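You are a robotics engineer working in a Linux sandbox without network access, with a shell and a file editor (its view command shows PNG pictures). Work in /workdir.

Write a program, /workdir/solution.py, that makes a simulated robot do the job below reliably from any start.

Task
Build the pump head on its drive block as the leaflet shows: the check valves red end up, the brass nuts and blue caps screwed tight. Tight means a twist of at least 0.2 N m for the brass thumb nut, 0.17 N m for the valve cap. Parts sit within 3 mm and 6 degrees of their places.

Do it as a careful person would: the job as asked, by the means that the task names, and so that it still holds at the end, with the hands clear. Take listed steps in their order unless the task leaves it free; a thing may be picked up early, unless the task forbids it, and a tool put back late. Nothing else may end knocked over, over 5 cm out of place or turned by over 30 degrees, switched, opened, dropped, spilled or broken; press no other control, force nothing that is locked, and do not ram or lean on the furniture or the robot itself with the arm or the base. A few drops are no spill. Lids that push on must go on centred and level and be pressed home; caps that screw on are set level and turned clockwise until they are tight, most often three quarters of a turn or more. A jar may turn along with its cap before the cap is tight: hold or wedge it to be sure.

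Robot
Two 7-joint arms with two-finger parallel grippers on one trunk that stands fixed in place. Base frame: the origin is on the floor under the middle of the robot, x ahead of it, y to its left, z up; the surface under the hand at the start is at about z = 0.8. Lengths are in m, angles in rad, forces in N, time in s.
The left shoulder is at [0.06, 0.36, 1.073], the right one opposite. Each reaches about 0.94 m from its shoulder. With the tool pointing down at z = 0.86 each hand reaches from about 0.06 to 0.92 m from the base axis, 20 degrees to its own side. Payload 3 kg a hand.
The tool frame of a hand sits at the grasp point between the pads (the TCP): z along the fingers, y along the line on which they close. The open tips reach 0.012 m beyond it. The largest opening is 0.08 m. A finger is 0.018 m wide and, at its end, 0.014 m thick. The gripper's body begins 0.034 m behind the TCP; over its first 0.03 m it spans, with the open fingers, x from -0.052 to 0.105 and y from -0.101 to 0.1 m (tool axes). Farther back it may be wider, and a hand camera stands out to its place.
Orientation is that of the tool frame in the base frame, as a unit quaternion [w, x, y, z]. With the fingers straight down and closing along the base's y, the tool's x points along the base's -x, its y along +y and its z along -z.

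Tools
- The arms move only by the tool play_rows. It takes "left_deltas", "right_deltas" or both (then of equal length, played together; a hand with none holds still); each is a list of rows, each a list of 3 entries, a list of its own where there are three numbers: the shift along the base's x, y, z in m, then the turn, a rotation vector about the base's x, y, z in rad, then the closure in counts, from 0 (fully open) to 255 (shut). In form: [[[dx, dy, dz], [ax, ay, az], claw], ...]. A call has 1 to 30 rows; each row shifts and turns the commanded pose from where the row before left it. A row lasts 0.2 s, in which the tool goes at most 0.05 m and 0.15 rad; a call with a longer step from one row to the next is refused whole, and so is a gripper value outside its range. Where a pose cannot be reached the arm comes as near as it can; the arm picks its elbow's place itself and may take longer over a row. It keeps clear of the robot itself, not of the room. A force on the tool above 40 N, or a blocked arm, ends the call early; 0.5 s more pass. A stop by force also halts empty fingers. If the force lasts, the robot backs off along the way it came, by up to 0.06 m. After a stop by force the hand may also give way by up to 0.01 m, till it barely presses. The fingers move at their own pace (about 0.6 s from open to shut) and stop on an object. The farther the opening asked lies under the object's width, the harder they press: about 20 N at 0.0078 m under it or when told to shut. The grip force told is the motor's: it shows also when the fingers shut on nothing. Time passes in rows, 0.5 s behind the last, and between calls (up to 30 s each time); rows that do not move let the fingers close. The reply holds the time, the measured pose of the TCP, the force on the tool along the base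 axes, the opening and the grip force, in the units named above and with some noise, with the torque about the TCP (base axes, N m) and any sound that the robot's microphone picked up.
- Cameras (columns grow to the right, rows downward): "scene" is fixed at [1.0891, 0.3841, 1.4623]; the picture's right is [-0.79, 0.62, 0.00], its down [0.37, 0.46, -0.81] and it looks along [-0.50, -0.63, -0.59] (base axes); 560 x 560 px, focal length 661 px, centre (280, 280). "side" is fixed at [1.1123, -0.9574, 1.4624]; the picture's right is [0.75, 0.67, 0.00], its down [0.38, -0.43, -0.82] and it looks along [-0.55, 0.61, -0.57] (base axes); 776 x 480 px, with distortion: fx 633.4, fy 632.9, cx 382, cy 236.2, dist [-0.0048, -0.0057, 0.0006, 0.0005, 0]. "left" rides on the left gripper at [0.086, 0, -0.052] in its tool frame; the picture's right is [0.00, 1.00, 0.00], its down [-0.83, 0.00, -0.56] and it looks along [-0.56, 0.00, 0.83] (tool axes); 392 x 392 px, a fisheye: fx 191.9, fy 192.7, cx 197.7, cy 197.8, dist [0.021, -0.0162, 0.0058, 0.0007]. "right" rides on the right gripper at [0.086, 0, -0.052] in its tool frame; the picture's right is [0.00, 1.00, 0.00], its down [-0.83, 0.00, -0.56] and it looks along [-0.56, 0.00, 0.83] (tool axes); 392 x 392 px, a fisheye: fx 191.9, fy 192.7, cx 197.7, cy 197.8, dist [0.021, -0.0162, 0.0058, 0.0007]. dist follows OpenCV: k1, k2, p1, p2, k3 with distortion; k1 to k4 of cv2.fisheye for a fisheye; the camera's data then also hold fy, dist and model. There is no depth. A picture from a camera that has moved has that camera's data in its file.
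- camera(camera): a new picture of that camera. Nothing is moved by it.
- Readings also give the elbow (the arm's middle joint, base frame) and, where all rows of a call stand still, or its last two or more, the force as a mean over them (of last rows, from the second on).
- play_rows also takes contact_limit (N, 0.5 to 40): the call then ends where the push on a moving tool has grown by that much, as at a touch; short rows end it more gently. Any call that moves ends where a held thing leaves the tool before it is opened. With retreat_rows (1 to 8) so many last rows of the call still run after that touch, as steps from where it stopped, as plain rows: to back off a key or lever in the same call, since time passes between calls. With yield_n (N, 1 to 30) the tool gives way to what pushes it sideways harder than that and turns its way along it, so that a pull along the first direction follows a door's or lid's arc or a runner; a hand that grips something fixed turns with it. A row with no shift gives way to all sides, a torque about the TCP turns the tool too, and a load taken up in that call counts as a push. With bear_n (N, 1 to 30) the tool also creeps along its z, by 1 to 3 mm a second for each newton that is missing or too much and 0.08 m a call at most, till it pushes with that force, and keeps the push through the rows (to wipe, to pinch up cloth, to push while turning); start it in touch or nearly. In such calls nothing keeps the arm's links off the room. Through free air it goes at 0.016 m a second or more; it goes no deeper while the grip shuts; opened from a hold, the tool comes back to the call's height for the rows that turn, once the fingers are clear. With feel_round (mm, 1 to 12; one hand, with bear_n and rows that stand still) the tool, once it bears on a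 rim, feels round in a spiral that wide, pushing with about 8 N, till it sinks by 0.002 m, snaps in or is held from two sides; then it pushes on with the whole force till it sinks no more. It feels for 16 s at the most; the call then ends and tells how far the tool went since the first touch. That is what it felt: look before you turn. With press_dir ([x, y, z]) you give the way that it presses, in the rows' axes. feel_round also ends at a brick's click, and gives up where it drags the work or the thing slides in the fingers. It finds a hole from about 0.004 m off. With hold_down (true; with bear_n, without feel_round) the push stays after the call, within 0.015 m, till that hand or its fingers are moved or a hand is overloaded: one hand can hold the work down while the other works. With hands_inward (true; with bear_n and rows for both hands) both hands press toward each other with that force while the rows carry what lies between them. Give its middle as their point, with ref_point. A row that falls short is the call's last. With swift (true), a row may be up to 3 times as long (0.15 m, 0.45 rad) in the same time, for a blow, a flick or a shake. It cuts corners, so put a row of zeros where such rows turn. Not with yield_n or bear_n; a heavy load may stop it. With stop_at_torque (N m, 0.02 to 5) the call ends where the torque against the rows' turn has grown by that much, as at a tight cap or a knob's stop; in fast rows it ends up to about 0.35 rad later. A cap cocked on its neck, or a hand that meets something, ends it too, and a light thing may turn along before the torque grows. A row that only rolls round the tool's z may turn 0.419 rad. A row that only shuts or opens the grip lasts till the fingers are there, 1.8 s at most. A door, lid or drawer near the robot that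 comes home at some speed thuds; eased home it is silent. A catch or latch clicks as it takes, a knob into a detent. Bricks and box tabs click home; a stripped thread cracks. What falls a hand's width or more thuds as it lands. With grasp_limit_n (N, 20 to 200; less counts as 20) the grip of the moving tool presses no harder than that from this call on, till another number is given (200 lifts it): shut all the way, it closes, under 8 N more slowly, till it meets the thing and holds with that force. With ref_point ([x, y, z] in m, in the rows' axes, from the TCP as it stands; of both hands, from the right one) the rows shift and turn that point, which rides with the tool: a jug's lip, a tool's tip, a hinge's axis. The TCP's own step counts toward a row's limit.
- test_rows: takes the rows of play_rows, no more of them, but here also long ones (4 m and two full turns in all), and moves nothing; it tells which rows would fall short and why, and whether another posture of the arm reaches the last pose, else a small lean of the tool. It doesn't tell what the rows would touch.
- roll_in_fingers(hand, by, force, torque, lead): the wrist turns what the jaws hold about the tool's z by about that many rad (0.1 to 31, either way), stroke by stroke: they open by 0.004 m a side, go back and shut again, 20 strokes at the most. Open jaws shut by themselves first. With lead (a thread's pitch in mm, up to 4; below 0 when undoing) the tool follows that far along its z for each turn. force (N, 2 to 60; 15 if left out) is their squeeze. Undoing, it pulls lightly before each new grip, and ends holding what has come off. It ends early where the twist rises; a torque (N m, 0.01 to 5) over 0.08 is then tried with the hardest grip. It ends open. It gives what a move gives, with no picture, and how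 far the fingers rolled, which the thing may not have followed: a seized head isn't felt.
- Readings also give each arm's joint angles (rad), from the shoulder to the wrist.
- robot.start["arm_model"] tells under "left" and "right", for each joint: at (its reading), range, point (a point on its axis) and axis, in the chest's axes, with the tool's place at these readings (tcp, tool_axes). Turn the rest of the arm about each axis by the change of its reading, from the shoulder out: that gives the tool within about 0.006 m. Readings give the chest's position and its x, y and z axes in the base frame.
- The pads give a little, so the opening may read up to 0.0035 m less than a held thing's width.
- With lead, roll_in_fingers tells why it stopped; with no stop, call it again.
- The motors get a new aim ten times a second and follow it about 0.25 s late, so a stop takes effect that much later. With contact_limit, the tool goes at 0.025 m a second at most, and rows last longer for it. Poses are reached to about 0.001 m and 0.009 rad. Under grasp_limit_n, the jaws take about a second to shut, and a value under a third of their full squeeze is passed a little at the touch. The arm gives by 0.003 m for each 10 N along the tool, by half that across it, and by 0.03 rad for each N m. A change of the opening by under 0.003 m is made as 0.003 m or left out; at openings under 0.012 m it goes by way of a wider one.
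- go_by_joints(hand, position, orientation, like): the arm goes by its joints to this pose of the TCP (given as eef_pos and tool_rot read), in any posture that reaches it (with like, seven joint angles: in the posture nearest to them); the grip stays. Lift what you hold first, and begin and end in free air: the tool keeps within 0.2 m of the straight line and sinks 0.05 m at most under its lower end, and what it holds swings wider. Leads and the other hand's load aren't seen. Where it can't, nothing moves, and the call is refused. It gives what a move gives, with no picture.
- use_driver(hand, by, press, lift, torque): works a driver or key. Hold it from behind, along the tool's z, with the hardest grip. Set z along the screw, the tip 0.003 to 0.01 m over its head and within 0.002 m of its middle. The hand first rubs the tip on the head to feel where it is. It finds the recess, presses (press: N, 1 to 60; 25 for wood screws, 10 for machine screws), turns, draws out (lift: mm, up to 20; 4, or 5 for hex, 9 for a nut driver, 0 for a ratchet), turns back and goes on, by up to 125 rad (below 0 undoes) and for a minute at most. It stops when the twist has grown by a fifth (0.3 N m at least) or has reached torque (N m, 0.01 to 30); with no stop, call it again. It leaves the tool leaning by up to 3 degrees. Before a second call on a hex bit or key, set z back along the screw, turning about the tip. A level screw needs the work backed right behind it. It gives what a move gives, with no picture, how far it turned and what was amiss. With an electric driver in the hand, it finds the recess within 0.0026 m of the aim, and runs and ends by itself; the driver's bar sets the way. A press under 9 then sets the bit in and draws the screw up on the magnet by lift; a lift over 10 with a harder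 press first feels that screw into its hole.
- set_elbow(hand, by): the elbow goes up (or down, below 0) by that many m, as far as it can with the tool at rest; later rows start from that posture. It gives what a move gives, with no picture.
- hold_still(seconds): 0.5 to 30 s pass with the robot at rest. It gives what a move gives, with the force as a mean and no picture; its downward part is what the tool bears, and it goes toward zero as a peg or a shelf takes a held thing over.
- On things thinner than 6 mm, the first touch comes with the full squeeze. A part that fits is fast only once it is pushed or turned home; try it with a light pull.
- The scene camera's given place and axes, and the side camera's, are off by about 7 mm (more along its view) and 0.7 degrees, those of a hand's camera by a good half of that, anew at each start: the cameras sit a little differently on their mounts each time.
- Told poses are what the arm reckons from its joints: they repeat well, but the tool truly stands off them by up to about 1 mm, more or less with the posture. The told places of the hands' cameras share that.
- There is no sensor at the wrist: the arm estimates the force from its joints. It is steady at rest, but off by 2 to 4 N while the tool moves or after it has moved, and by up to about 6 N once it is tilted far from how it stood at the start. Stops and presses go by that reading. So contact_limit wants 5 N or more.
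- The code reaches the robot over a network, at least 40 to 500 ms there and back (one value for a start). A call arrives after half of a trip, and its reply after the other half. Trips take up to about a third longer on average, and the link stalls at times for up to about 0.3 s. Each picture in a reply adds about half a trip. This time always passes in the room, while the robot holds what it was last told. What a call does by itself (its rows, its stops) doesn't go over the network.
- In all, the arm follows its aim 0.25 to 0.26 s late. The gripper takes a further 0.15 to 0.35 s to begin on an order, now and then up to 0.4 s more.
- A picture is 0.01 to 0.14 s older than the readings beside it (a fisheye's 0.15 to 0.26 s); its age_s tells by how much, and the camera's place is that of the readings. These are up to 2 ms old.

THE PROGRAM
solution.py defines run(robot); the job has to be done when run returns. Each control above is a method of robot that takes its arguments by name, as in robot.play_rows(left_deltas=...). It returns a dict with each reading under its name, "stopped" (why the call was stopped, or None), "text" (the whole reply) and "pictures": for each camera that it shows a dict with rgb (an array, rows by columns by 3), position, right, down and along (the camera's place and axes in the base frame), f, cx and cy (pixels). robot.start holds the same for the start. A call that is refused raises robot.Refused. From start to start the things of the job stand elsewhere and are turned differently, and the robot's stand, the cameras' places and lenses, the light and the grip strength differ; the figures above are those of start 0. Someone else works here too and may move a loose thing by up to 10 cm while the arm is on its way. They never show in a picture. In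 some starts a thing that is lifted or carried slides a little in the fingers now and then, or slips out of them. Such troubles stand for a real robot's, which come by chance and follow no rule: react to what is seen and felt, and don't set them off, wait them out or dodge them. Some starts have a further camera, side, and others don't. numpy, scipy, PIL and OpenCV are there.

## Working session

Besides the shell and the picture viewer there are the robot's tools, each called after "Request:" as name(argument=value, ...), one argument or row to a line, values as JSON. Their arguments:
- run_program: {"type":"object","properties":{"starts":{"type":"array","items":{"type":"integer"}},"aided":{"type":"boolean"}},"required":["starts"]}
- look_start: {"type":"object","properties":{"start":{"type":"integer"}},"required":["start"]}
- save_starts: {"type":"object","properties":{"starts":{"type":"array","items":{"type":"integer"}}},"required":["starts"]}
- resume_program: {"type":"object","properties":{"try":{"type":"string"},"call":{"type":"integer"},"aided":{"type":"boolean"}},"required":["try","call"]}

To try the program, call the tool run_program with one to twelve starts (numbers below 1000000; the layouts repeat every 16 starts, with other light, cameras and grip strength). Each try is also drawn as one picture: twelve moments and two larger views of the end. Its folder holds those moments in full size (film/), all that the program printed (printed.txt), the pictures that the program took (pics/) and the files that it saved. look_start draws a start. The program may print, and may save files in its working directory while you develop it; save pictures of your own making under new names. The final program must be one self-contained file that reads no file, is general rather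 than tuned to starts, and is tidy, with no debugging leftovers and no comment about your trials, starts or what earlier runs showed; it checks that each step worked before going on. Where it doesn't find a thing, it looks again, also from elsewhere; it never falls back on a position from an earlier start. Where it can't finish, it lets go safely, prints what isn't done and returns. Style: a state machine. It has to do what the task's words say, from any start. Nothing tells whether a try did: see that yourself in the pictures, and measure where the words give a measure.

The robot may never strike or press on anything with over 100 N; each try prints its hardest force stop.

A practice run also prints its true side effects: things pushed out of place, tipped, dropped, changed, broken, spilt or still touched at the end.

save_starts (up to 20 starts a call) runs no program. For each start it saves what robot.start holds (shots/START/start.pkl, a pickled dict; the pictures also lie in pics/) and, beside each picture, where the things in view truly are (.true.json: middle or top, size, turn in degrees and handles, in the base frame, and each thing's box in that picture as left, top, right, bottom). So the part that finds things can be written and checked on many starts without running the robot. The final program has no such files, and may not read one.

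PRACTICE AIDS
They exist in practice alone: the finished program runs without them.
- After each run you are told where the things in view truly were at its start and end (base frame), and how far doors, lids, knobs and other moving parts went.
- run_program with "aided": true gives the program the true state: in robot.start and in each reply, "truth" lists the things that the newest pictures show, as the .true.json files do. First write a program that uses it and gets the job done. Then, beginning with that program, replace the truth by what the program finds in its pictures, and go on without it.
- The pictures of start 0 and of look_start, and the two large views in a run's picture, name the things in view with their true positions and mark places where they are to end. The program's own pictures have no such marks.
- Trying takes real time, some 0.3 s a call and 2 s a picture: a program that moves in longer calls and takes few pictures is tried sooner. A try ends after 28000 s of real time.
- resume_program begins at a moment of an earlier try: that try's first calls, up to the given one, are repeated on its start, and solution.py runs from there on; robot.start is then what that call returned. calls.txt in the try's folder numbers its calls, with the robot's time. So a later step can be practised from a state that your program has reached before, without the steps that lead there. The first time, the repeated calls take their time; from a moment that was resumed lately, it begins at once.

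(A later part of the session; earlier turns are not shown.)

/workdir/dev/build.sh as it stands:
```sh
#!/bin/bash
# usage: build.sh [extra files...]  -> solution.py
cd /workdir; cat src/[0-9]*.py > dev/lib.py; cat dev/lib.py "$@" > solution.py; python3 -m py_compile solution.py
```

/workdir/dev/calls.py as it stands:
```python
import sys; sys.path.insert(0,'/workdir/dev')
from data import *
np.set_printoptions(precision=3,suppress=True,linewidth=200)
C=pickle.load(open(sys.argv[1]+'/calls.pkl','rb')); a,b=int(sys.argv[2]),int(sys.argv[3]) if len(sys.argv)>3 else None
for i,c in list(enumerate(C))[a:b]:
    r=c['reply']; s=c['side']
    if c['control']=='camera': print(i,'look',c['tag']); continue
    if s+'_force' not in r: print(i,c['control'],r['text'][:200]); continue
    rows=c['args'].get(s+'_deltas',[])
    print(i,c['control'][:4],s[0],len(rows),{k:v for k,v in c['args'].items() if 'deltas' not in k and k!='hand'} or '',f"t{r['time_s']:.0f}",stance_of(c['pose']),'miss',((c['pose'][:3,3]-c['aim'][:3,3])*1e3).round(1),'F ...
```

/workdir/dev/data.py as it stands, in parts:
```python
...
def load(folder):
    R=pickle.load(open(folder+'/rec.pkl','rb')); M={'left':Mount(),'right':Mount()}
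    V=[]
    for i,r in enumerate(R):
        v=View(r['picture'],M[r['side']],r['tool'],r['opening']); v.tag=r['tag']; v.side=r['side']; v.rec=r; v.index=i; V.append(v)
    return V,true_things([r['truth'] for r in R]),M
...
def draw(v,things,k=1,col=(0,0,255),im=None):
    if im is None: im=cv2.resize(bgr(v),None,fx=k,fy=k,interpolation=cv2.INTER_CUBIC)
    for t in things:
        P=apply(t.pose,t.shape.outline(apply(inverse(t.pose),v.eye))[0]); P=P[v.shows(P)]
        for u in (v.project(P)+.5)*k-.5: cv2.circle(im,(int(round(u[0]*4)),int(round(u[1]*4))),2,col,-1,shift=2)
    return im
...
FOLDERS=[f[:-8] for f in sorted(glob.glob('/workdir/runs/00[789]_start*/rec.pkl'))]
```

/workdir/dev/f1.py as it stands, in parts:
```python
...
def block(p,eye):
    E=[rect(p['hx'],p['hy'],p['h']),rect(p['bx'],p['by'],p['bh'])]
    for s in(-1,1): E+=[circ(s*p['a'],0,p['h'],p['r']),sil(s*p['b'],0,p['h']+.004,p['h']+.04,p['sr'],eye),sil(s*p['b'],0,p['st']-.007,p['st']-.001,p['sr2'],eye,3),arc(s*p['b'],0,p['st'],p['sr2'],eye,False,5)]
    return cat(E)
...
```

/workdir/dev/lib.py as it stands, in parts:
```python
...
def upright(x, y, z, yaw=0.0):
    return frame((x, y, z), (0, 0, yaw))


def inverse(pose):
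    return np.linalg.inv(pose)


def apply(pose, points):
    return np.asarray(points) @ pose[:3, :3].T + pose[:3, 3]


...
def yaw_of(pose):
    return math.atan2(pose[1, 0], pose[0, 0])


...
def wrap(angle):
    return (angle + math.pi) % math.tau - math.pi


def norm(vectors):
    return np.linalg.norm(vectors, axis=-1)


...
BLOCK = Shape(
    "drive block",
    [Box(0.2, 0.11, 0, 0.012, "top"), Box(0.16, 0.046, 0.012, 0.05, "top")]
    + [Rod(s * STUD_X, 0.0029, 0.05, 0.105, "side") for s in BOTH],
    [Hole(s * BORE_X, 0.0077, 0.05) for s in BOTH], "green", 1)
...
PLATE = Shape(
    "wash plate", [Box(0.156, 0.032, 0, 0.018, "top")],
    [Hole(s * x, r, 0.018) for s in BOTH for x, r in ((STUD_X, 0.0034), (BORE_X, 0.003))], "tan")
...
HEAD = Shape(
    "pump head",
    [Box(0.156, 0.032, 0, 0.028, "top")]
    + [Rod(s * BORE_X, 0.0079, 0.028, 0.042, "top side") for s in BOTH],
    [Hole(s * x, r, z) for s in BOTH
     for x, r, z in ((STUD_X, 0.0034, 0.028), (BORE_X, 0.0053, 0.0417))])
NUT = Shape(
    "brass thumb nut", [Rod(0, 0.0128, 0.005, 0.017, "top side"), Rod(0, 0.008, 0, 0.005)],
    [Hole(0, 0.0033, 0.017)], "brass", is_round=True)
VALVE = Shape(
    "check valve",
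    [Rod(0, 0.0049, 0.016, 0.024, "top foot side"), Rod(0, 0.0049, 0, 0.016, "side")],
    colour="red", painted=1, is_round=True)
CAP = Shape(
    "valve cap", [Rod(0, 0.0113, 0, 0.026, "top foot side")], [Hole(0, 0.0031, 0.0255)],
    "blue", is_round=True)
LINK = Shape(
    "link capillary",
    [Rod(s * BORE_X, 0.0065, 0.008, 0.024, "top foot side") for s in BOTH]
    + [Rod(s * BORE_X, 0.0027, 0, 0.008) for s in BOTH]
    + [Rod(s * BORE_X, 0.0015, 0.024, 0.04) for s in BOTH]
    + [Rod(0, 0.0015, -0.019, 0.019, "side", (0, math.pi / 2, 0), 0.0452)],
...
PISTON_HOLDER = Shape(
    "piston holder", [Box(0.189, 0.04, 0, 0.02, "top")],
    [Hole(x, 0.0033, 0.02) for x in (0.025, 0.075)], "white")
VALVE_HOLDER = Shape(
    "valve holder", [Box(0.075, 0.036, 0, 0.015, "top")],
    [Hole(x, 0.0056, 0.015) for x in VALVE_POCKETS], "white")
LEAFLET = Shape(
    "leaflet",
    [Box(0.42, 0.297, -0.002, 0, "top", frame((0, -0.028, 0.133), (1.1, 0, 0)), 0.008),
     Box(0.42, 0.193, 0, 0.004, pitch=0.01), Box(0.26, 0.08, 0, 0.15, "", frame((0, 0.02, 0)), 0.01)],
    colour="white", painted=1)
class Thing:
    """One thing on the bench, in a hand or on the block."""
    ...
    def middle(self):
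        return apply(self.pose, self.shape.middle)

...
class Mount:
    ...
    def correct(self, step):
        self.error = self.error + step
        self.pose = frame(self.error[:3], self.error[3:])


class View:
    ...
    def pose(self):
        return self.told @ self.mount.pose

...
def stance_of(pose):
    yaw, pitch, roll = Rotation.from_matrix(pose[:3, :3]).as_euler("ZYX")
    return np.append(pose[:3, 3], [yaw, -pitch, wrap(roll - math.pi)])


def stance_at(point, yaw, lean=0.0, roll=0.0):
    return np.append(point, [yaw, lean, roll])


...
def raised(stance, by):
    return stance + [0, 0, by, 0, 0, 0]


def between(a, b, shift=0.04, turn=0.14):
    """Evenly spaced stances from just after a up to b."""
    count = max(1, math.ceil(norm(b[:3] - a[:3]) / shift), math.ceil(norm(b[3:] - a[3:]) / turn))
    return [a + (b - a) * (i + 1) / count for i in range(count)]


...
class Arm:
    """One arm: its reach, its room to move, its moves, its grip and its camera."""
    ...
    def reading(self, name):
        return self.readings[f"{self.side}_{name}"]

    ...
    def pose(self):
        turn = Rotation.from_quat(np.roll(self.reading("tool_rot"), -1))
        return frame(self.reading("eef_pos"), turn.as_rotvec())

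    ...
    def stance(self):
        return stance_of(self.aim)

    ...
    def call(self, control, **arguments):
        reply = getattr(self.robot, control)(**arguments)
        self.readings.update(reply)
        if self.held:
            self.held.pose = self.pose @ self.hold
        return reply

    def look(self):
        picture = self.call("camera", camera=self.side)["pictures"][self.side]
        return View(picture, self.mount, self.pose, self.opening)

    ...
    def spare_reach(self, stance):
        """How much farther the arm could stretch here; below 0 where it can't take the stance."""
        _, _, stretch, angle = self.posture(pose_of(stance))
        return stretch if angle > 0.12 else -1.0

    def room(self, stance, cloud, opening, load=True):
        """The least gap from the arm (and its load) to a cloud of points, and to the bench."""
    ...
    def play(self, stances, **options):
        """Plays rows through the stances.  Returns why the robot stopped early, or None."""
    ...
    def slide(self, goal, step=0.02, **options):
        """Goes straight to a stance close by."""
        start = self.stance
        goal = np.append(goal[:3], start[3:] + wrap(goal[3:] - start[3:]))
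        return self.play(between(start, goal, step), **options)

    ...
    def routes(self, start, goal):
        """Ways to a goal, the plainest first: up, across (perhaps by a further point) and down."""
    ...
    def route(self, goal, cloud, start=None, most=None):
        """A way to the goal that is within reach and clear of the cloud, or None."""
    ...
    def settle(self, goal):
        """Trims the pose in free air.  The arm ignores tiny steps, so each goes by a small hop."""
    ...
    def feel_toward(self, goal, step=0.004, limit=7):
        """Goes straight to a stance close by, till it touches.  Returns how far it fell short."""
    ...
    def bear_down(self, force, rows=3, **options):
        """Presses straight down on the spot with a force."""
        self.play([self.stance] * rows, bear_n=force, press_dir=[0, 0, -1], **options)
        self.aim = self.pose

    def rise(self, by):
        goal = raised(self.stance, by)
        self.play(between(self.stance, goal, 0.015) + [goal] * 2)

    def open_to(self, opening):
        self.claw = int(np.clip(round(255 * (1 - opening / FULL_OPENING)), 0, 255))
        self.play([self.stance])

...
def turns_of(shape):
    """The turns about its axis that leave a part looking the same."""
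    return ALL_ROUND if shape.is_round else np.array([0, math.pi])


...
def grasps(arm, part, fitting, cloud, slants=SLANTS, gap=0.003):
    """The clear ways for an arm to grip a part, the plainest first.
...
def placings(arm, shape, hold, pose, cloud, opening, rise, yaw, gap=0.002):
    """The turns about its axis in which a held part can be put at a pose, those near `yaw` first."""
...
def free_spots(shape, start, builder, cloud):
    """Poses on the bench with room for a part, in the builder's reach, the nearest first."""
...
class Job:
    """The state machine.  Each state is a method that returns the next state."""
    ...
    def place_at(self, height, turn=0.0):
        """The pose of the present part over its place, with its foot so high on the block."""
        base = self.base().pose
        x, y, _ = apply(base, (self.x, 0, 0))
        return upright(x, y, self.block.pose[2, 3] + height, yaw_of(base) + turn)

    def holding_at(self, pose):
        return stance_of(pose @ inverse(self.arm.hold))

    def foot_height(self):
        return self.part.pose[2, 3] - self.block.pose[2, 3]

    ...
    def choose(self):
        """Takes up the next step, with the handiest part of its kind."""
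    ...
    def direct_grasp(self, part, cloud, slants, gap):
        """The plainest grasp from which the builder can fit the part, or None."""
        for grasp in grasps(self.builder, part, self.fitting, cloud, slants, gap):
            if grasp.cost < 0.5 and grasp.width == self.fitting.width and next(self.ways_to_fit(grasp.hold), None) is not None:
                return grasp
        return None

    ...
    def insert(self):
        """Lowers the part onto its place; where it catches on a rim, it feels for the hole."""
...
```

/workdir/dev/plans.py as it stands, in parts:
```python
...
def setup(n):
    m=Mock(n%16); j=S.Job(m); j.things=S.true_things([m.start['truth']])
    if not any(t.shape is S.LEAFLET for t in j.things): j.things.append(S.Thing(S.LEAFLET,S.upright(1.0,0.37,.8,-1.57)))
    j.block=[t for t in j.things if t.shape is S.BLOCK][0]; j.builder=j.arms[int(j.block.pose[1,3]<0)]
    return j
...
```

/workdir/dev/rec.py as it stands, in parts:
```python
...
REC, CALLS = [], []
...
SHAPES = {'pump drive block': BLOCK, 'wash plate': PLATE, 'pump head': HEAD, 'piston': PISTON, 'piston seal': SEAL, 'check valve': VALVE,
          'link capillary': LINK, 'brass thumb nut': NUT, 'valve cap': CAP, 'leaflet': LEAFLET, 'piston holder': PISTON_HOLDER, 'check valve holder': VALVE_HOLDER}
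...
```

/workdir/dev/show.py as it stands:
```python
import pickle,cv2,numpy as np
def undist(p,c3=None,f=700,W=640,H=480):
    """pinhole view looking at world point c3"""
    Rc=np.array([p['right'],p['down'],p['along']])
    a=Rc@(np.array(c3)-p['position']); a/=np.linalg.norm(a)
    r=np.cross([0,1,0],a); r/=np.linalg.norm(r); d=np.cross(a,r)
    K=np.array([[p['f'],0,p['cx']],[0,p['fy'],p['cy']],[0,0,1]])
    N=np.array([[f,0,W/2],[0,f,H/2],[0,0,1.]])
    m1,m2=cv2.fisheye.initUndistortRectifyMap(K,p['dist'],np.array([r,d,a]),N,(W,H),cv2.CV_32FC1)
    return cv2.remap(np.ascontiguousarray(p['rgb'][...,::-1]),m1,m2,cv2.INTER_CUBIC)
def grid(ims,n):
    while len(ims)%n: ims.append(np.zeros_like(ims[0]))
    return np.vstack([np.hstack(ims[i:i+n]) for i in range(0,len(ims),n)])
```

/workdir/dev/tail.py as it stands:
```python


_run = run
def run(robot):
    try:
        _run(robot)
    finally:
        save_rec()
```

Request:
resume_program(
  try="runs/013_start0",
  call=287,
  aided=true,
)

```text
start 0: the program ran to its end; ended at 588 s after 32 calls; force stops 0; side effects: pump head is still touched; picture: runs/018_start0/film.png
truly, at the start (base frame, m): pump drive block middle [0.619, -0.279, 0.852], turned 94.0 degrees; wash plate middle [0.785, -0.438, 0.809], turned -46.0 degrees; pump head middle [0.604, -0.436, 0.821], turned 10.0 degrees; piston middle [0.595, -0.059, 0.839], turned 89.0 degrees; piston seal middle [0.702, 0.066, 0.804], turned -74.0 degrees; check valve middle [0.745, -0.029, 0.812], turned -171.0 degrees; piston middle [0.595, -0.014, 0.839], turned 89.0 degrees; piston seal middle [0.447, -0.086, 0.804], turned -173.0 degrees; check valve middle [0.464, 0.067, 0.812], turned -112.0 degrees; link capillary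 middle [0.48, -0.117, 0.823], turned -107.0 degrees; brass thumb nut middle [0.68, -0.01, 0.808], turned -44.0 degrees; valve cap middle [0.731, -0.246, 0.813], turned -17.0 degrees; brass thumb nut middle [0.52, -0.225, 0.808], turned -12.0 degrees; valve cap middle [0.803, -0.079, 0.813], turned -148.0 degrees; leaflet middle [0.395, -0.581, 0.933], turned 86.0 degrees; piston holder middle [0.596, 0.016, 0.81], turned 89.0 degrees
truly, at the end (base frame, m): pump drive block middle [0.618, -0.279, 0.852], turned 94.0 degrees; wash plate middle [0.618, -0.279, 0.859], turned 93.0 degrees; pump head middle [0.618, -0.279, 0.892], turned 93.0 degrees; check valve middle [0.745, -0.029, 0.812], turned -171.0 degrees; check valve middle [0.464, 0.067, 0.812], turned -112.0 degrees; link capillary middle [0.48, -0.117, 0.823], turned -107.0 degrees; brass thumb nut middle [0.68, -0.01, 0.808], turned -44.0 degrees; valve cap middle [0.731, -0.246, 0.813], turned -17.0 degrees; brass thumb nut middle [0.623, -0.347, 0.905], turned -122.0 degrees; valve cap middle [0.803, -0.079, 0.813], turned -148.0 degrees; check valve holder middle [0.65, -0.09, 0.807], turned 90.0 degrees; piston holder middle [0.596, 0.016, 0.81], turned 89.0 degrees; leaflet middle [0.395, -0.581, 0.933], turned 86.0 degrees
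shut 0.892 [2.2, -0.6, -0.1] 0.0322 19.7
[(np.float64(892.0), 3.9), (np.float64(892.0), 6.1), (np.float64(892.0), 10.1), (np.float64(891.9), 12.5), (np.float64(891.5), 14.1), (np.float64(891.2), 17.6), (np.float64(890.0), 18.1), (np.float64(889.4), 19.7), (np.float64(887.7), 19.2)]
[(np.float64(887.7), 19.2), (np.float64(887.7), 19.1), (np.float64(887.7), 19.2), (np.float64(887.7), 19.1)]
[(np.float64(887.7), 15.4, [0.8]), (np.float64(887.7), 13.4, [0.8]), (np.float64(887.7), 8.8, [0.8]), (np.float64(887.7), 6.8, [0.8]), (np.float64(887.6), 3.8, [0.8]), (np.float64(887.6), 2.3, [0.8]), (np.float64(887.6), -2.7, [0.8]), (np.float64(887.6), -5.7, [0.8]), (np.float64(888.7), -7.3, [0.8]), (np.float64(889.0), -9.9, [0.8]), (np.float64(890.7), -11.9, [0.8]), (np.float64(890.8), -13.9, [0.8])]
```

```bash
cd /workdir && cat > dev/e_nut.py <<'E'

def run(robot):
    readings = dict(robot.start); a = Arm(robot, 'right', readings); a.claw = 130
    def show(tag):
        r = readings
        extra = [l[:50] for l in r['text'].splitlines() if not l.startswith(('left', 'right', 'chest', 'time_s'))][:3]
        nut = [(t['foot_top_z'][0], t['yaw']) for t in r.get('truth') or [] if 'nut' in t['name'] and t['centre'][2] > .85]
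        blk = [(t['centre'][:2], t['yaw']) for t in r.get('truth') or [] if 'block' in t['name']]
        print(tag, r['right_eef_pos'], 'Fz', r['right_force'][2], 'Tz', r['right_ft_torque'][2], 'w', r['right_grip_width'], nut, blk, extra or '')
    a.call('roll_in_fingers', hand='right', by=20, force=20, torque=0.05, lead=1.0); a.aim = a.pose; show('seat')
    home = stance_at(a.pose[:3, 3], a.stance[3] + a.reading('joint angles')[6] + 1.0)
    def twist(z, opening, by, step, **k):
        a.open_to(0.04); g = home.copy(); g[2] = z; a.slide(g); a.settle(g); a.open_to(opening)
        if k: a.play([a.stance] * 6, **k); a.aim = a.pose
        g = a.stance; a.play(between(g, g - [0, 0, 0, by, 0, 0], turn=step), **k); a.aim = a.pose
    twist(0.9135, 0, 2.0, 0.07); show('plain slow')
    twist(0.9135, 0, 2.0, 0.14); show('plain fast')
    twist(0.9098, 0, 2.0, 0.07); show('deep slow')
    twist(0.9098, 0, 2.0, 0.14); show('deep fast')
    a.open_to(0.04); a.rise(0.02)
    for force in (15, 22, 29):
        twist(0.9275, 0.016, 1.2, 0.07, bear_n=force); show(f'top {force}'); a.rise(0.008)
E
dev/build.sh dev/e_nut.py
```

```text
(no output)
```

Request:
resume_program(
  try="runs/013_start0",
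  call=287,
  aided=true,
)

```text
start 0: the program ran to its end; ended at 691 s after 55 calls; force stops 0; side effects: pump nut1 is still touched; picture: runs/019_start0/film.png
truly, at the start (base frame, m): pump drive block middle [0.619, -0.279, 0.852], turned 94.0 degrees; wash plate middle [0.785, -0.438, 0.809], turned -46.0 degrees; pump head middle [0.604, -0.436, 0.821], turned 10.0 degrees; piston middle [0.595, -0.059, 0.839], turned 89.0 degrees; piston seal middle [0.702, 0.066, 0.804], turned -74.0 degrees; check valve middle [0.745, -0.029, 0.812], turned -171.0 degrees; piston middle [0.595, -0.014, 0.839], turned 89.0 degrees; piston seal middle [0.447, -0.086, 0.804], turned -173.0 degrees; check valve middle [0.464, 0.067, 0.812], turned -112.0 degrees; link capillary middle [0.48, -0.117, 0.823], turned -107.0 degrees; brass thumb nut middle [0.68, -0.01, 0.808], turned -44.0 degrees; valve cap middle [0.731, -0.246, 0.813], turned -17.0 degrees; brass thumb nut middle [0.52, -0.225, 0.808], turned -12.0 degrees; valve cap middle [0.803, -0.079, 0.813], turned -148.0 degrees; leaflet middle [0.395, -0.581, 0.933], turned 86.0 degrees; piston holder middle [0.596, 0.016, 0.81], turned 89.0 degrees
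truly, at the end (base frame, m): pump drive block middle [0.618, -0.279, 0.852], turned 94.0 degrees; wash plate middle [0.618, -0.279, 0.859], turned 93.0 degrees; pump head middle [0.618, -0.279, 0.889], turned 93.0 degrees; check valve middle [0.745, -0.029, 0.812], turned -171.0 degrees; check valve middle [0.464, 0.067, 0.812], turned -112.0 degrees; link capillary middle [0.48, -0.117, 0.823], turned -107.0 degrees; brass thumb nut middle [0.68, -0.01, 0.808], turned -44.0 degrees; valve cap middle [0.731, -0.246, 0.813], turned -17.0 degrees; brass thumb nut middle [0.622, -0.347, 0.904], turned -26.0 degrees; valve cap middle [0.803, -0.079, 0.813], turned -148.0 degrees; check valve holder middle [0.65, -0.09, 0.807], turned 90.0 degrees; leaflet middle [0.395, -0.581, 0.933], turned 86.0 degrees; piston holder middle [0.596, 0.016, 0.81], turned 89.0 degrees
seat [0.6223, -0.3468, 0.9129] Fz -1.3 Tz -0.03 w 0.0389 [(0.896, 22.0)] [([0.618, -0.279], 94.0)] ['fingers rolled: 3.211', 'strokes: 4', 'stopped: the twist at the wrist rose to the torque']
plain slow [0.6222, -0.3468, 0.9132] Fz -0.2 Tz -0.01 w 0.0256 [(0.896, 1.0)] [([0.618, -0.279], 94.0)] 
plain fast [0.6223, -0.3468, 0.9136] Fz -0.8 Tz 0.09 w 0.0254 [(0.896, 0.0)] [([0.618, -0.279], 94.0)] 
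deep slow [0.622, -0.3469, 0.9097] Fz -0.2 Tz -0.02 w 0.0254 [(0.896, 0.0)] [([0.618, -0.279], 94.0)] 
deep fast [0.6221, -0.3473, 0.91] Fz -0.5 Tz 0.03 w 0.0254 [(0.896, -1.0)] [([0.618, -0.279], 94.0)] 
top 15 [0.6229, -0.3464, 0.9253] Fz 14.4 Tz -0.01 w 0.0166 [(0.896, -6.0)] [([0.618, -0.279], 94.0)] 
top 22 [0.6232, -0.347, 0.9251] Fz 21.9 Tz 0.24 w 0.017 [(0.896, -16.0)] [([0.618, -0.279], 94.0)] 
top 29 [0.6219, -0.3493, 0.9251] Fz 31.1 Tz 0.2 w 0.015 [(0.896, -26.0)] [([0.618, -0.279], 94.0)]
```

```bash
cd /workdir && ls -la --time-style=full-iso runs/013_start0 | head -5; ls -d --full-time -l runs/01[23]*; cat > dev/e_cap.py <<'E'

def note(*a): pass
def run(robot):
    j = Job(robot); a = j.arm = j.builder = j.arms[1]; readings = a.readings
    a.mount.correct(np.array([-0.07, 3.52, -1.54, 9.49, 1.1, 4.63]) * 1e-3); a.claw = 130
    U = lambda x, y, z, yaw: upright(x, y, z, math.radians(yaw))
    j.block = Thing(BLOCK, U(0.618, -0.279, .8, 94))
    j.things = [j.block, Thing(PLATE, U(0.618, -0.279, .85, 94)), Thing(HEAD, U(0.618, -0.279, .868, 94)), Thing(NUT, U(0.613, -0.211, .897, 0)), Thing(NUT, U(0.623, -0.347, .897, 0)),
                Thing(VALVE, U(0.62, -0.304, .896, 0)), Thing(VALVE, U(0.617, -0.254, .896, 0))]
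    for t in j.things[1:]: t.fitted = True
    j.things += [Thing(CAP, U(0.728, -0.333, .8, 0)), Thing(CAP, U(0.803, -0.079, .8, 0)), Thing(LINK, U(0.48, -0.117, .8, -107)), Thing(LEAFLET, U(0.395, -0.581, .8, 86)),
                 Thing(PISTON_HOLDER, U(0.596, 0.016, .8, 89)), Thing(VALVE_HOLDER, U(0.65, -0.09, .8, 90))]
    j.steps = j.steps[-3:]; a.rise(0.06)
    def show(tag):
        r = readings
        extra = [l[:60] for l in r['text'].splitlines() if not l.startswith(('left', 'right', 'chest', 'time_s'))][:3]
        it = [(t['centre'][:2], t['foot_top_z'], t['yaw'], t['tilt']) for t in r.get('truth') or [] if SHAPES.get(t['name']) is j.part.shape and norm(np.subtract(t['centre'], j.part.middle)) < .03]
        print(len(CALLS), tag, round(j.foot_height(), 4), r['right_eef_pos'], 'Fz', r['right_force'][2], 'w', r['right_grip_width'], it, extra or '')
    def go(until):
        state = j.choose
        while state.__name__ != until: state = state()
    for k in range(2):
        go('insert')
        over, home = (j.holding_at(j.place_at(z, j.turn)) for z in (0.124, 0.098))
        a.feel_toward(over, 0.005); a.settle(over); show('over')
        a.feel_toward(home, 0.003); show('touch'); a.look()
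        a.bear_down(8, feel_round=2); show('felt'); a.look()
        for i in range(14):
            r = a.call('roll_in_fingers', hand='right', by=3.14 if k == 0 else 20, force=20, torque=0.08, lead=1.0); a.aim = a.pose; show('roll')
            if 'rose' in r['text']: break
        home = stance_at(a.pose[:3, 3], a.stance[3] + a.reading('joint angles')[6] + 1.0)
        def twist(z, opening, by, step, **k):
            a.open_to(0.04); g = home.copy(); g[2] = z; a.slide(g); a.settle(g); a.open_to(opening)
            if k: a.play([a.stance] * 6, **k); a.aim = a.pose
            g = a.stance; a.play(between(g, g - [0, 0, 0, by, 0, 0], turn=step), **k); a.aim = a.pose
        twist(home[2], 0, 2.0, 0.1); show('plain')
        a.open_to(0.04); a.rise(0.025); a.look()
        top = [t['foot_top_z'][1] for t in readings['truth'] if t['name'] == 'valve cap' and norm(np.subtract(t['centre'], j.part.middle)) < .04][0]
        for force in (15, 22, 29):
            twist(top + 0.0145, 0.013, 1.2, 0.07, bear_n=force); show(f'top {force}'); a.rise(0.008)
        a.held = None; j.part.pose = j.place_at(top - 0.826); j.part.fitted = True; j.steps.pop(0); a.rise(0.03)
    go('insert')
    top -= 0.8
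    over = j.holding_at(j.place_at(top + 0.003, j.turn)); a.feel_toward(over, 0.005); a.settle(over); a.look(); show('over')
    for i in range(14):
        a.play([raised(a.stance, -0.0015)]); show('down')
        if readings['right_force'][2] > 30: break
    a.look()
E
dev/build.sh dev/rec.py dev/e_cap.py dev/tail.py
```

```text
total 66420
drwxr-xr-x  4 agent agent     4096 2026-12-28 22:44:30.558309509 +0000 .
drwxr-xr-x 30 agent agent     4096 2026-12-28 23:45:24.226443048 +0000 ..
-rw-r--r--  1 agent agent  1818477 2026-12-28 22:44:12.782308859 +0000 calls.pkl
-rw-r--r--  1 agent agent     8758 1970-01-01 00:00:00.000000000 +0000 calls.txt
drwxr-xr-x 4 agent agent 4096 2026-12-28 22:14:27.734243617 +0000 runs/012_start4
drwxr-xr-x 4 agent agent 4096 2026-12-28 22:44:30.558309509 +0000 runs/013_start0
```

Request:
resume_program(
  try="runs/013_start0",
  call=423,
  aided=true,
)

```text
start 0: the program crashed; ended at 1094 s after 77 calls; force stops 0; side effects: none; picture: runs/020_start0/film.png
truly, at the start (base frame, m): pump drive block middle [0.619, -0.279, 0.852], turned 94.0 degrees; wash plate middle [0.785, -0.438, 0.809], turned -46.0 degrees; pump head middle [0.604, -0.436, 0.821], turned 10.0 degrees; piston middle [0.595, -0.059, 0.839], turned 89.0 degrees; piston seal middle [0.702, 0.066, 0.804], turned -74.0 degrees; check valve middle [0.745, -0.029, 0.812], turned -171.0 degrees; piston middle [0.595, -0.014, 0.839], turned 89.0 degrees; piston seal middle [0.447, -0.086, 0.804], turned -173.0 degrees; check valve middle [0.464, 0.067, 0.812], turned -112.0 degrees; link capillary middle [0.48, -0.117, 0.823], turned -107.0 degrees; brass thumb nut middle [0.68, -0.01, 0.808], turned -44.0 degrees; valve cap middle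 [0.731, -0.246, 0.813], turned -17.0 degrees; brass thumb nut middle [0.52, -0.225, 0.808], turned -12.0 degrees; valve cap middle [0.803, -0.079, 0.813], turned -148.0 degrees; leaflet middle [0.395, -0.581, 0.933], turned 86.0 degrees; piston holder middle [0.596, 0.016, 0.81], turned 89.0 degrees
truly, at the end (base frame, m): pump drive block middle [0.618, -0.279, 0.852], turned 94.0 degrees; wash plate middle [0.618, -0.279, 0.859], turned 94.0 degrees; pump head middle [0.618, -0.279, 0.889], turned 94.0 degrees; check valve middle [0.621, -0.304, 0.908], turned -177.0 degrees; check valve middle [0.617, -0.254, 0.908], turned -146.0 degrees; link capillary middle [0.48, -0.117, 0.823], turned -107.0 degrees; brass thumb nut middle [0.613, -0.211, 0.905], turned 167.0 degrees; valve cap middle [0.62, -0.304, 0.917], turned -22.0 degrees; brass thumb nut middle [0.623, -0.347, 0.905], turned -122.0 degrees; valve cap middle [0.803, -0.079, 0.813], turned -148.0 degrees; check valve holder middle [0.65, -0.09, 0.807], turned 90.0 degrees; piston holder middle [0.596, 0.016, 0.81], turned 89.0 degrees
, -0.3043, 0.9329] Fz 8.3 w 0.0221 [([0.619, -0.304], [0.908, 0.934], 4.0, 0)] ['the right tool went since the first touch: [-0.0006, -0.0001']
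33 roll 0.1069 [0.6193, -0.3044, 0.9319] Fz 0.2 w 0.035 [([0.619, -0.304], [0.908, 0.934], -175.0, 0)] ['fingers rolled: 3.142', 'strokes: 3']
34 roll 0.1064 [0.6193, -0.3046, 0.9314] Fz 1.9 w 0.035 [([0.62, -0.304], [0.907, 0.933], 5.0, 0)] ['fingers rolled: 3.142', 'strokes: 3']
35 roll 0.1059 [0.6193, -0.3048, 0.9309] Fz -0.3 w 0.035 [([0.62, -0.304], [0.906, 0.932], -174.0, 0)] ['fingers rolled: 3.142', 'strokes: 3']
36 roll 0.1056 [0.6193, -0.3045, 0.9306] Fz -0.4 w 0.035 [([0.619, -0.304], [0.905, 0.931], 6.0, 0)] ['fingers rolled: 3.142', 'strokes: 3']
37 roll 0.1046 [0.6191, -0.3049, 0.9296] Fz -1.8 w 0.035 [([0.619, -0.304], [0.905, 0.931], -175.0, 0)] ['fingers rolled: 3.142', 'strokes: 3']
38 roll 0.104 [0.6195, -0.3041, 0.929] Fz -1.9 w 0.035 [([0.619, -0.304], [0.904, 0.93], 5.0, 0)] ['fingers rolled: 3.142', 'strokes: 3']
39 roll 0.1041 [0.6196, -0.3041, 0.9291] Fz -0.6 w 0.035 [([0.619, -0.304], [0.904, 0.93], 0.0, 0)] ['fingers rolled: 0.017', 'strokes: 2', 'stopped: the twist at the wrist rose to the torque asked for']
44 plain 0.104 [0.6193, -0.3045, 0.929] Fz 0.5 w 0.0226 [([0.619, -0.304], [0.904, 0.93], -16.0, 0)] 
53 top 15 0.117 [0.6211, -0.3052, 0.942] Fz 14.6 w 0.013 [([0.62, -0.304], [0.904, 0.93], -17.0, 0)] 
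63 top 22 0.1172 [0.62, -0.3065, 0.9422] Fz 21.0 w 0.0115 [([0.62, -0.304], [0.904, 0.93], -21.0, 0)] 
73 top 29 0.1173 [0.6202, -0.3038, 0.9423] Fz 29.3 w 0.0138 [([0.62, -0.304], [0.904, 0.93], -22.0, 0)] 
Traceback (most recent call last):
  File "solution.py", line 1251, in run
    _run(robot)
    ~~~~^^^^^^^
  File "solution.py", line 1220, in run
    go('insert')
    ~~^^^^^^^^^^
  File "solution.py", line 1218, in go
    while state.__name__ != until: state = state()
                                           ~~~~~^^
  File "solution.py", line 1063, in approach
    views = self.views_about(raised(self.grasp.stance, 0.055))
  File "solution.py", line 970, in views_about
    arm.travel(other, cloud)
    ~~~~~~~~~~^^^^^^^^^^^^^^
  File "solution.py", line 748, in travel
    raise Trouble(f"the {self.side} arm fell short")
<run_path>.Trouble: the right arm fell short
```

```bash
cd /workdir; head -5 runs/020_start0/printed.txt; timeout 100 python3 dev/calls.py runs/020_start0 72 80 q; tail -c 300 runs/020_start0/calls.txt; timeout 100 python3 - <<'E'
import pickle
C=pickle.load(open('runs/020_start0/calls.pkl','rb'))
print([l for l in C[-1]['reply']['text'].splitlines() if not l.startswith('left')])
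for c in C[-3:]: print(c['reply']['right_elbow'])
E
```

```text
27 over 0.124 [0.6202, -0.3047, 0.949] Fz 0.7 w 0.0221 [([0.62, -0.305], [0.924, 0.95], 3.0, 0)] 
29 touch 0.1087 [0.6199, -0.3046, 0.9337] Fz 0.7 w 0.0221 [([0.62, -0.304], [0.908, 0.934], 3.0, 0)] ['stopped in row 3 (right hand): the force on the tool changed']
31 felt 0.1079 [0.6193, -0.3043, 0.9329] Fz 8.3 w 0.0221 [([0.619, -0.304], [0.908, 0.934], 4.0, 0)] ['the right tool went since the first touch: [-0.0006, -0.0001']
33 roll 0.1069 [0.6193, -0.3044, 0.9319] Fz 0.2 w 0.035 [([0.619, -0.304], [0.908, 0.934], -175.0, 0)] ['fingers rolled: 3.142', 'strokes: 3']
34 roll 0.1064 [0.6193, -0.3046, 0.9314] Fz 1.9 w 0.035 [([0.62, -0.304], [0.907, 0.933], 5.0, 0)] ['fingers rolled: 3.142', 'strokes: 3']
72 play r 18 {'bear_n': 29} t1087 [ 0.62  -0.304  0.942  3.062 -0.002 -0.   ] miss [-0.1  0.5  0.1] F [-7.0, -2.0, 29.3] w 0.0138 q [0.1  0.21 0.   2.15 0.   0.78 0.18] 
73 play r 3  t1088 [ 0.621 -0.304  0.942  3.064 -0.002 -0.002] miss [ 1.1 -0.3 -7.9] F [0.3, -1.4, 12.2] w 0.0133 q [0.1  0.21 0.   2.15 0.   0.78 0.18] 
74 play r 5  t1090 [ 0.619 -0.304  0.966  3.064  0.004 -0.004] miss [ -0.8  -0.5 -14.2] F [0.9, 0.0, -1.0] w 0.0134 q [0.1  0.17 0.   2.14 0.   0.84 0.17] 
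75 play r 1  t1091 [ 0.619 -0.304  0.966  3.058  0.004 -0.004] miss [ -0.8  -0.5 -14.3] F [1.2, 0.2, -0.9] w 0.08 q [0.1  0.17 0.   2.14 0.   0.84 0.18] 
76 play r 11  t1094 [ 0.759 -0.038  0.864 -2.364  0.009  0.001] miss [ -1.4  -1.  -15.2] F [1.7, -1.2, 0.5] w 0.08 q [ 0.32  0.98  0.18  1.1  -0.17  1.08 -0.27] 

488 1072.3 s play_rows
489 1074.9 s play_rows
490 1075.8 s play_rows
491 1076.9 s play_rows
492 1078.0 s play_rows
493 1079.2 s play_rows
494 1080.5 s play_rows
495 1082.4 s play_rows
496 1086.7 s play_rows
497 1088.0 s play_rows
498 1089.7 s play_rows
499 1091.4 s play_rows
500 1094.3 s play_rows
['time_s: 1094.3', 'right_eef_pos: [0.7592, -0.0376, 0.8638]', 'right_tool_rot: [-0.004, -0.379, 0.925, -0.002]', 'right_force: [1.7, -1.2, 0.5]', 'right_mean force: [1.14, -0.97, 0.09]', 'right_ft_torque: [-0.16, 0.27, 0.12]', 'right_grip_width: 0.08', 'right_gripper_force: 0.0', 'right_joint angles: [0.323, 0.977, 0.176, 1.101, -0.169, 1.084, -0.274]', 'right_elbow: [0.3471, -0.248, 1.1821]', "right joints allow a turn about the tool's z of: [2.618, -3.491]", 'chest position: [0.0001, 0.0001, 1.0733]', 'chest axes: [[1.0, 0.0, 0.0], [0.0, 1.0, 0.0], [0.0, 0.0, 1.0]]']
[0.194, -0.3469, 1.3699]
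[0.194, -0.3469, 1.3699]
[0.3471, -0.248, 1.1821]
```

```bash
cd /workdir && for d in runs/00[6-9]* runs/01* runs/02*; do echo $d $(stat -c %y $d/film.png 2>/dev/null | cut -c12-19) $(stat -c %y $d | cut -c12-19) $(tail -1 $d/calls.txt | cut -d' ' -f1-3); done
```

```text
runs/006_start0 00:00:00 20:35:41 6 11.2 s
runs/006_start1 00:00:00 20:35:39 6 12.1 s
runs/006_start6 00:00:00 20:35:41 6 11.1 s
runs/006_start7 00:00:00 20:35:41 6 11.1 s
runs/007_start0 00:00:00 20:41:10 67 124.3 s
runs/007_start6 00:00:00 20:41:20 85 146.0 s
runs/008_start0 00:00:00 20:44:14 87 156.9 s
runs/008_start1 00:00:00 20:44:35 86 169.8 s
runs/008_start2 00:00:00 20:44:34 86 163.0 s
runs/008_start3 00:00:00 20:44:46 88 199.8 s
runs/008_start5 00:00:00 20:44:22 88 174.5 s
runs/008_start7 00:00:00 20:44:14 88 150.3 s
runs/008_start9 00:00:00 20:44:16 88 157.4 s
runs/009_start0 00:00:00 20:58:24 183 246.2 s
runs/010_start0 00:00:00 21:06:22 201 274.2 s
runs/011_start4 00:00:00 21:08:44 21 17.6 s
runs/012_start4 00:00:00 22:14:27 15 33.9 s
runs/013_start0 00:00:00 22:44:30 423 851.7 s
runs/014_start0 00:00:00 23:03:01 306 677.9 s
runs/015_start0 00:00:00 23:13:03 332 688.0 s
runs/016_start0 00:00:00 23:22:30 406 709.4 s
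runs/017_start0 00:00:00 23:37:14 313 789.7 s
runs/018_start0 00:00:00 23:44:26 319 587.5 s
runs/019_start0 00:00:00 23:53:39 342 690.5 s
runs/020_start0 00:00:00 00:20:22 500 1094.3 s
```

```bash
cd /workdir && export OMP_NUM_THREADS=1 && dev/build.sh dev/rec.py dev/aided.py dev/tail.py && cat > /tmp/dbg.py <<'E'
import sys; sys.path.insert(0,'/workdir/dev')
from plans import *
import itertools,collections
np.set_printoptions(precision=3,suppress=True)
for n,shape,xy in ((1,S.SEAL,(.93,-.23)),(3,S.SEAL,(.89,-.02)),(9,S.NUT,(.92,-.18)),(12,S.CAP,(.93,-.3)),(15,S.CAP,(.88,-.18)),(15,S.CAP,(.92,-.06))):
    j=setup(n)
    while j.steps:
        S.Job.choose(j)
        if j.part.shape is shape and S.norm(j.part.middle[:2]-xy)<.02: break
        j.part.pose=j.place_at(j.fitting.seat); j.part.fitted=True; j.steps.pop(0)
    cloud=j.cloud(); print(n,shape.name,j.part.middle,'block',j.block.middle)
    cl=np.vstack([t.cloud() for t in j.things if t is not j.part])
    for arm in j.arms:
        for g in itertools.islice(S.grasps(arm,j.part,j.fitting,cloud),2):
            c=collections.Counter()
            for pose in itertools.islice(S.free_spots(shape,j.part.pose,j.builder,cl),120):
                turn=next(S.placings(arm,shape,g.hold,pose,cl,g.width+S.PLAY,0.07,g.stance[3],0.008),None)
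                if turn is None:
                    st=[S.stance_of(pose@S.upright(0,0,0,t)@S.inverse(g.hold)) for t in S.turns_of(shape)]
                    c['noplace' if any(arm.spare_reach(s)>.008 for s in st) else 'noreach']+=1; continue
                if not j.direct_grasp(S.Thing(shape,pose),cl,S.PLUMB,0.01): c['nograsp']+=1; continue
                pose=pose@S.upright(0,0,0,turn)
                c['ok' if arm.route(S.stance_of(pose@S.inverse(g.hold)),cl,g.stance,4) else 'noroute']+=1
            print('  ',arm.side,g.stance,round(arm.spare_reach(g.stance),3),dict(c),flush=True)
E
timeout 550 python3 /tmp/dbg.py
```

```text
1 piston seal [ 0.927 -0.228  0.804] block [ 0.665 -0.298  0.853]
   right [ 0.924 -0.23   0.817  3.683 -0.48   0.   ] 0.004 {'noroute': 105, 'noplace': 15}
   right [ 0.924 -0.229  0.817  3.421 -0.48   0.   ] 0.01 {'noroute': 105, 'noplace': 15}
3 piston seal [ 0.886 -0.021  0.804] block [ 0.653 -0.193  0.853]
   right [ 0.882 -0.022  0.817  0.262  0.58   0.   ] 0.005 {'noroute': 108, 'noplace': 8, 'nograsp': 4}
   right [ 0.883 -0.023  0.817  0.524  0.58   0.   ] 0.005 {'noroute': 108, 'noplace': 8, 'nograsp': 4}
9 brass thumb nut [ 0.919 -0.185  0.808] block [ 0.713 -0.225  0.853]
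   right [ 0.916 -0.186  0.817  3.543 -0.48   0.   ] 0.009 {'noroute': 97, 'noplace': 21, 'nograsp': 2}
   right [ 0.916 -0.187  0.821  3.805 -0.58   0.   ] 0.013 {'noroute': 92, 'noplace': 26, 'nograsp': 2}
12 valve cap [ 0.934 -0.301  0.813] block [ 0.677 -0.166  0.853]
   right [ 0.931 -0.302  0.823  3.491 -0.48   0.   ] 0.009 {'noroute': 110, 'noplace': 10}
   right [ 0.931 -0.301  0.823  3.229 -0.48   0.   ] 0.012 {'noroute': 110, 'noplace': 10}
15 valve cap [ 0.88  -0.179  0.813] block [ 0.791 -0.375  0.853]
   right [ 0.879 -0.18   0.824  3.7   -0.2    0.   ] 0.004 {'noroute': 120}
   right [ 0.879 -0.179  0.824  3.438 -0.2    0.   ] 0.006 {'noroute': 120}
15 valve cap [ 0.918 -0.064  0.813] block [ 0.791 -0.375  0.853]
   right [ 0.913 -0.065  0.822  0.227  0.8    0.   ] 0.006 {'noroute': 120}
   right [ 0.913 -0.065  0.822 -0.035  0.8    0.12 ] 0.005 {'noroute': 120}
```

```bash
cd /workdir && export OMP_NUM_THREADS=1 && cat > /tmp/dbg.py <<'E'
import sys; sys.path.insert(0,'/workdir/dev')
from plans import *
import itertools,collections
np.set_printoptions(precision=3,suppress=True)
for n,shape,xy in ((1,S.SEAL,(.93,-.23)),(15,S.CAP,(.88,-.18))):
    j=setup(n)
    while j.steps:
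        S.Job.choose(j)
        if j.part.shape is shape and S.norm(j.part.middle[:2]-xy)<.02: break
        j.part.pose=j.place_at(j.fitting.seat); j.part.fitted=True; j.steps.pop(0)
    cloud=j.cloud(); arm=j.arms[1]
    cl=np.vstack([t.cloud() for t in j.things if t is not j.part])
    g=next(S.grasps(arm,j.part,j.fitting,cloud))
    print([round(arm.spare_reach(S.raised(g.stance,z)),4) for z in np.arange(0,.2,.02)])
    pose=next(S.free_spots(shape,j.part.pose,j.builder,cl))
    turn=next(S.placings(arm,shape,g.hold,pose,cl,g.width+S.PLAY,0.07,g.stance[3],0.008),None)
    goal=S.stance_of(pose@S.upright(0,0,0,turn)@S.inverse(g.hold)); print(g.stance,goal)
    first,last,end=next(arm.routes(g.stance,goal)); print(first,last,end)
    for s in S.between(first,last,.02,.1): print(s,round(arm.spare_reach(s),3),np.round(arm.room(s,cl,arm.opening),3))
    print(arm.opening)
E
timeout 550 python3 /tmp/dbg.py
```

```text
[0.0044, 0.0072, 0.0093, 0.011, 0.0121, 0.0126, 0.0126, 0.012, 0.0108, 0.0091]
[ 0.924 -0.23   0.817  3.683 -0.48   0.   ] [ 0.818 -0.303  0.817 -2.077 -0.48  -0.   ]
[ 0.924 -0.23   0.875  3.683 -0.48   0.   ] [ 0.818 -0.303  0.875  4.206 -0.48  -0.   ] [ 0.818 -0.303  0.817  4.206 -0.48  -0.   ]
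[ 0.909 -0.24   0.875  3.757 -0.48  -0.   ] 0.024 [0.018 0.06 ]
[ 0.894 -0.251  0.875  3.832 -0.48  -0.   ] 0.037 [0.02 0.06]
[ 0.879 -0.261  0.875  3.907 -0.48  -0.   ] 0.049 [0.02 0.06]
[ 0.864 -0.271  0.875  3.982 -0.48  -0.   ] 0.06 [0.02 0.06]
[ 0.849 -0.282  0.875  4.057 -0.48  -0.   ] 0.071 [0.02 0.06]
[ 0.834 -0.292  0.875  4.131 -0.48  -0.   ] 0.081 [0.02 0.06]
[ 0.818 -0.303  0.875  4.206 -0.48  -0.   ] 0.09 [0.02 0.06]
0.0799
[0.0035, 0.005, 0.0059, 0.0062, 0.006, 0.0053, 0.0039, 0.0021, -0.0004, -0.0033]
[ 0.879 -0.18   0.824  3.7   -0.2    0.   ] [ 0.799 -0.181  0.824 -2.583 -0.2   -0.   ]
[ 0.879 -0.18   0.875  3.7   -0.2    0.   ] [ 0.799 -0.181  0.875  3.7   -0.2   -0.   ] [ 0.799 -0.181  0.824  3.7   -0.2   -0.   ]
[ 0.863 -0.18   0.875  3.7   -0.2   -0.   ] 0.022 [0.02  0.061]
[ 0.847 -0.18   0.875  3.7   -0.2   -0.   ] 0.038 [0.02  0.061]
[ 0.831 -0.18   0.875  3.7   -0.2   -0.   ] 0.053 [0.02  0.061]
[ 0.815 -0.181  0.875  3.7   -0.2   -0.   ] 0.069 [0.02  0.061]
[ 0.799 -0.181  0.875  3.7   -0.2   -0.   ] 0.085 [0.02  0.061]
0.0802
```

```bash
cd /workdir && export OMP_NUM_THREADS=1 && cat >> /tmp/dbg.py <<'E'
    print(arm.route(goal,cl,g.stance,4))
    for s in S.between(g.stance,first,.02)[1:]+S.between(last,end,.02): print(s,round(arm.spare_reach(s),3),np.round(arm.room(s,cl,arm.opening,False),3))
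    print(first,arm.spare_reach(first),arm.room(first,cl,arm.opening))
E
timeout 550 python3 /tmp/dbg.py | tail -9; grep -n "def route" -A12 solution.py | tail -14
```

```text
[ 0.799 -0.181  0.875  3.7   -0.2   -0.   ] 0.085 [0.02  0.061]
0.0802
None
[ 0.879 -0.18   0.858  3.7   -0.2    0.   ] 0.006 [-0.013  0.044]
[ 0.879 -0.18   0.875  3.7   -0.2    0.   ] 0.006 [-0.004  0.061]
[ 0.799 -0.181  0.858  3.7   -0.2   -0.   ] 0.084 [0.02  0.044]
[ 0.799 -0.181  0.841  3.7   -0.2   -0.   ] 0.083 [0.02  0.027]
[ 0.799 -0.181  0.824  3.7   -0.2   -0.   ] 0.082 [0.02 0.01]
[ 0.879 -0.18   0.875  3.7   -0.2    0.   ] 0.006156151839867174 (np.float64(-0.003685337603524866), np.float64(0.06141144322259062))
--
723:    def route(self, goal, cloud, start=None, most=None):
724-        """A way to the goal that is within reach and clear of the cloud, or None."""
725-        start = self.stance if start is None else start
726-        for first, *further, end in itertools.islice(self.routes(start, goal), most):
727-            across = [first] + [s for a, b in zip([first] + further, further) for s in between(a, b, 0.02, 0.1)]
728-            upward = between(start, first, 0.02)[1:] + between(across[-1], end, 0.02)
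729-            if (all(self.spare_reach(s) > 0.001 for s in across + upward)
730-                    and all(min(self.room(s, cloud, self.opening)) > 0.01 for s in across)
731-                    and all(self.room(s, cloud, self.opening, False)[0] > 0 for s in upward)):
732-                return [start, first] + further + [end]
733-        return None
734-
735-    def travel(self, goal, cloud):
```

```bash
cd /workdir && export OMP_NUM_THREADS=1 && cat > /tmp/dbg.py <<'E'
import sys; sys.path.insert(0,'/workdir/dev')
from plans import *
np.set_printoptions(precision=3,suppress=True)
for n in range(16):
    j=setup(n); L=[t for t in j.things if t.shape is S.LEAFLET][0]; lc=L.cloud(); lc=lc[lc[:,2]>.93]
    d=min(S.norm(lc[:,:2]-S.apply(j.block.pose,(x,0,0))[:2]).min() for x in (-.068,.068))
    far=max(S.norm((S.apply(j.block.pose,(x,0,0))-j.builder.shoulder)[:2]) for x in (-.068,.068))
    s=f'{n} block {j.block.middle[:2]} leaflet gap {d:.2f} far stud {far:.2f}'
    for t in j.things:
        if t.shape in (S.PLATE,S.HEAD,S.LINK):
            a=min(j.arms,key=lambda a:S.norm(a.shoulder-t.middle)); v=(t.middle-a.shoulder)[:2]
            if S.norm(v)>.78: s+=f' | {t.shape.name} {t.middle[:2]} r={S.norm(v):.3f} rel yaw {math.degrees(S.wrap(2*(S.yaw_of(t.pose)-math.atan2(v[1],v[0])))/2):.0f}'
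    print(s)
E
timeout 550 python3 /tmp/dbg.py
```

```text
0 block [ 0.619 -0.279] leaflet gap 0.19 far stud 0.57
1 block [ 0.665 -0.298] leaflet gap 0.18 far stud 0.63
2 block [ 0.662 -0.306] leaflet gap 0.21 far stud 0.62 | wash plate [ 0.944 -0.438] r=0.887 rel yaw -86
3 block [ 0.653 -0.193] leaflet gap 0.18 far stud 0.62 | wash plate [ 0.933 -0.281] r=0.877 rel yaw 10
4 block [ 0.555 -0.261] leaflet gap 0.15 far stud 0.52
5 block [ 0.67 -0.13] leaflet gap 0.23 far stud 0.68 | link capillary [0.853 0.061] r=0.848 rel yaw -88
6 block [0.724 0.131] leaflet gap 0.25 far stud 0.73
7 block [ 0.727 -0.25 ] leaflet gap 0.20 far stud 0.74
8 block [ 0.586 -0.167] leaflet gap 0.15 far stud 0.62
9 block [ 0.713 -0.225] leaflet gap 0.23 far stud 0.71
10 block [ 0.688 -0.203] leaflet gap 0.23 far stud 0.71
11 block [ 0.544 -0.11 ] leaflet gap 0.09 far stud 0.61 | pump head [ 0.834 -0.11 ] r=0.814 rel yaw -17 | link capillary [ 0.877 -0.037] r=0.879 rel yaw -64
12 block [ 0.677 -0.166] leaflet gap 0.23 far stud 0.66 | wash plate [ 0.884 -0.432] r=0.827 rel yaw 14
13 block [ 0.601 -0.089] leaflet gap 0.17 far stud 0.64
14 block [ 0.682 -0.243] leaflet gap 0.22 far stud 0.64
15 block [ 0.791 -0.375] leaflet gap 0.28 far stud 0.79
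```

```bash
cd /workdir && export OMP_NUM_THREADS=1 && cat > /tmp/dbg.py <<'E'
import sys; sys.path.insert(0,'/workdir/dev')
from data import *
print(FOLDERS)
ims=[]
for f in ('runs/008_start1','runs/007_start6'):
    V,T,M=load(f)
    ims+=[draw(v,[t for t in T if t.shape is LEAFLET]) for v in V if v.tag=='high']
cv2.imwrite('v/high.png',grid(ims,4))
import json,collections
c=collections.Counter()
for f in glob.glob('shots/*/pics/*.true.json'):
    for t in json.load(open(f))['things']: c[(t['name'],t.get('tilt'),t.get('foot_top_z',[0])[0])]+=1
print(c)
E
timeout 550 python3 /tmp/dbg.py
```

```text
['/workdir/runs/007_start6', '/workdir/runs/008_start0', '/workdir/runs/008_start1', '/workdir/runs/008_start2', '/workdir/runs/008_start3', '/workdir/runs/008_start5', '/workdir/runs/008_start7', '/workdir/runs/008_start9', '/workdir/runs/009_start0']
Counter({('piston', 0, 0.806): 128, ('piston seal', 0, 0.8): 128, ('brass thumb nut', 0, 0.8): 128, ('valve cap', 0, 0.8): 128, ('check valve', 0, 0.8): 124, ('pump drive block', 0, 0.8): 64, ('wash plate', 0, 0.8): 64, ('pump head', 0, 0.8): 64, ('link capillary', 0, 0.8): 64, ('piston holder', 0, 0.8): 64, ('leaflet', 0, 0.8): 60, ('check valve holder', 0, 0.8): 4, ('check valve', 0, 0.806): 4})
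```

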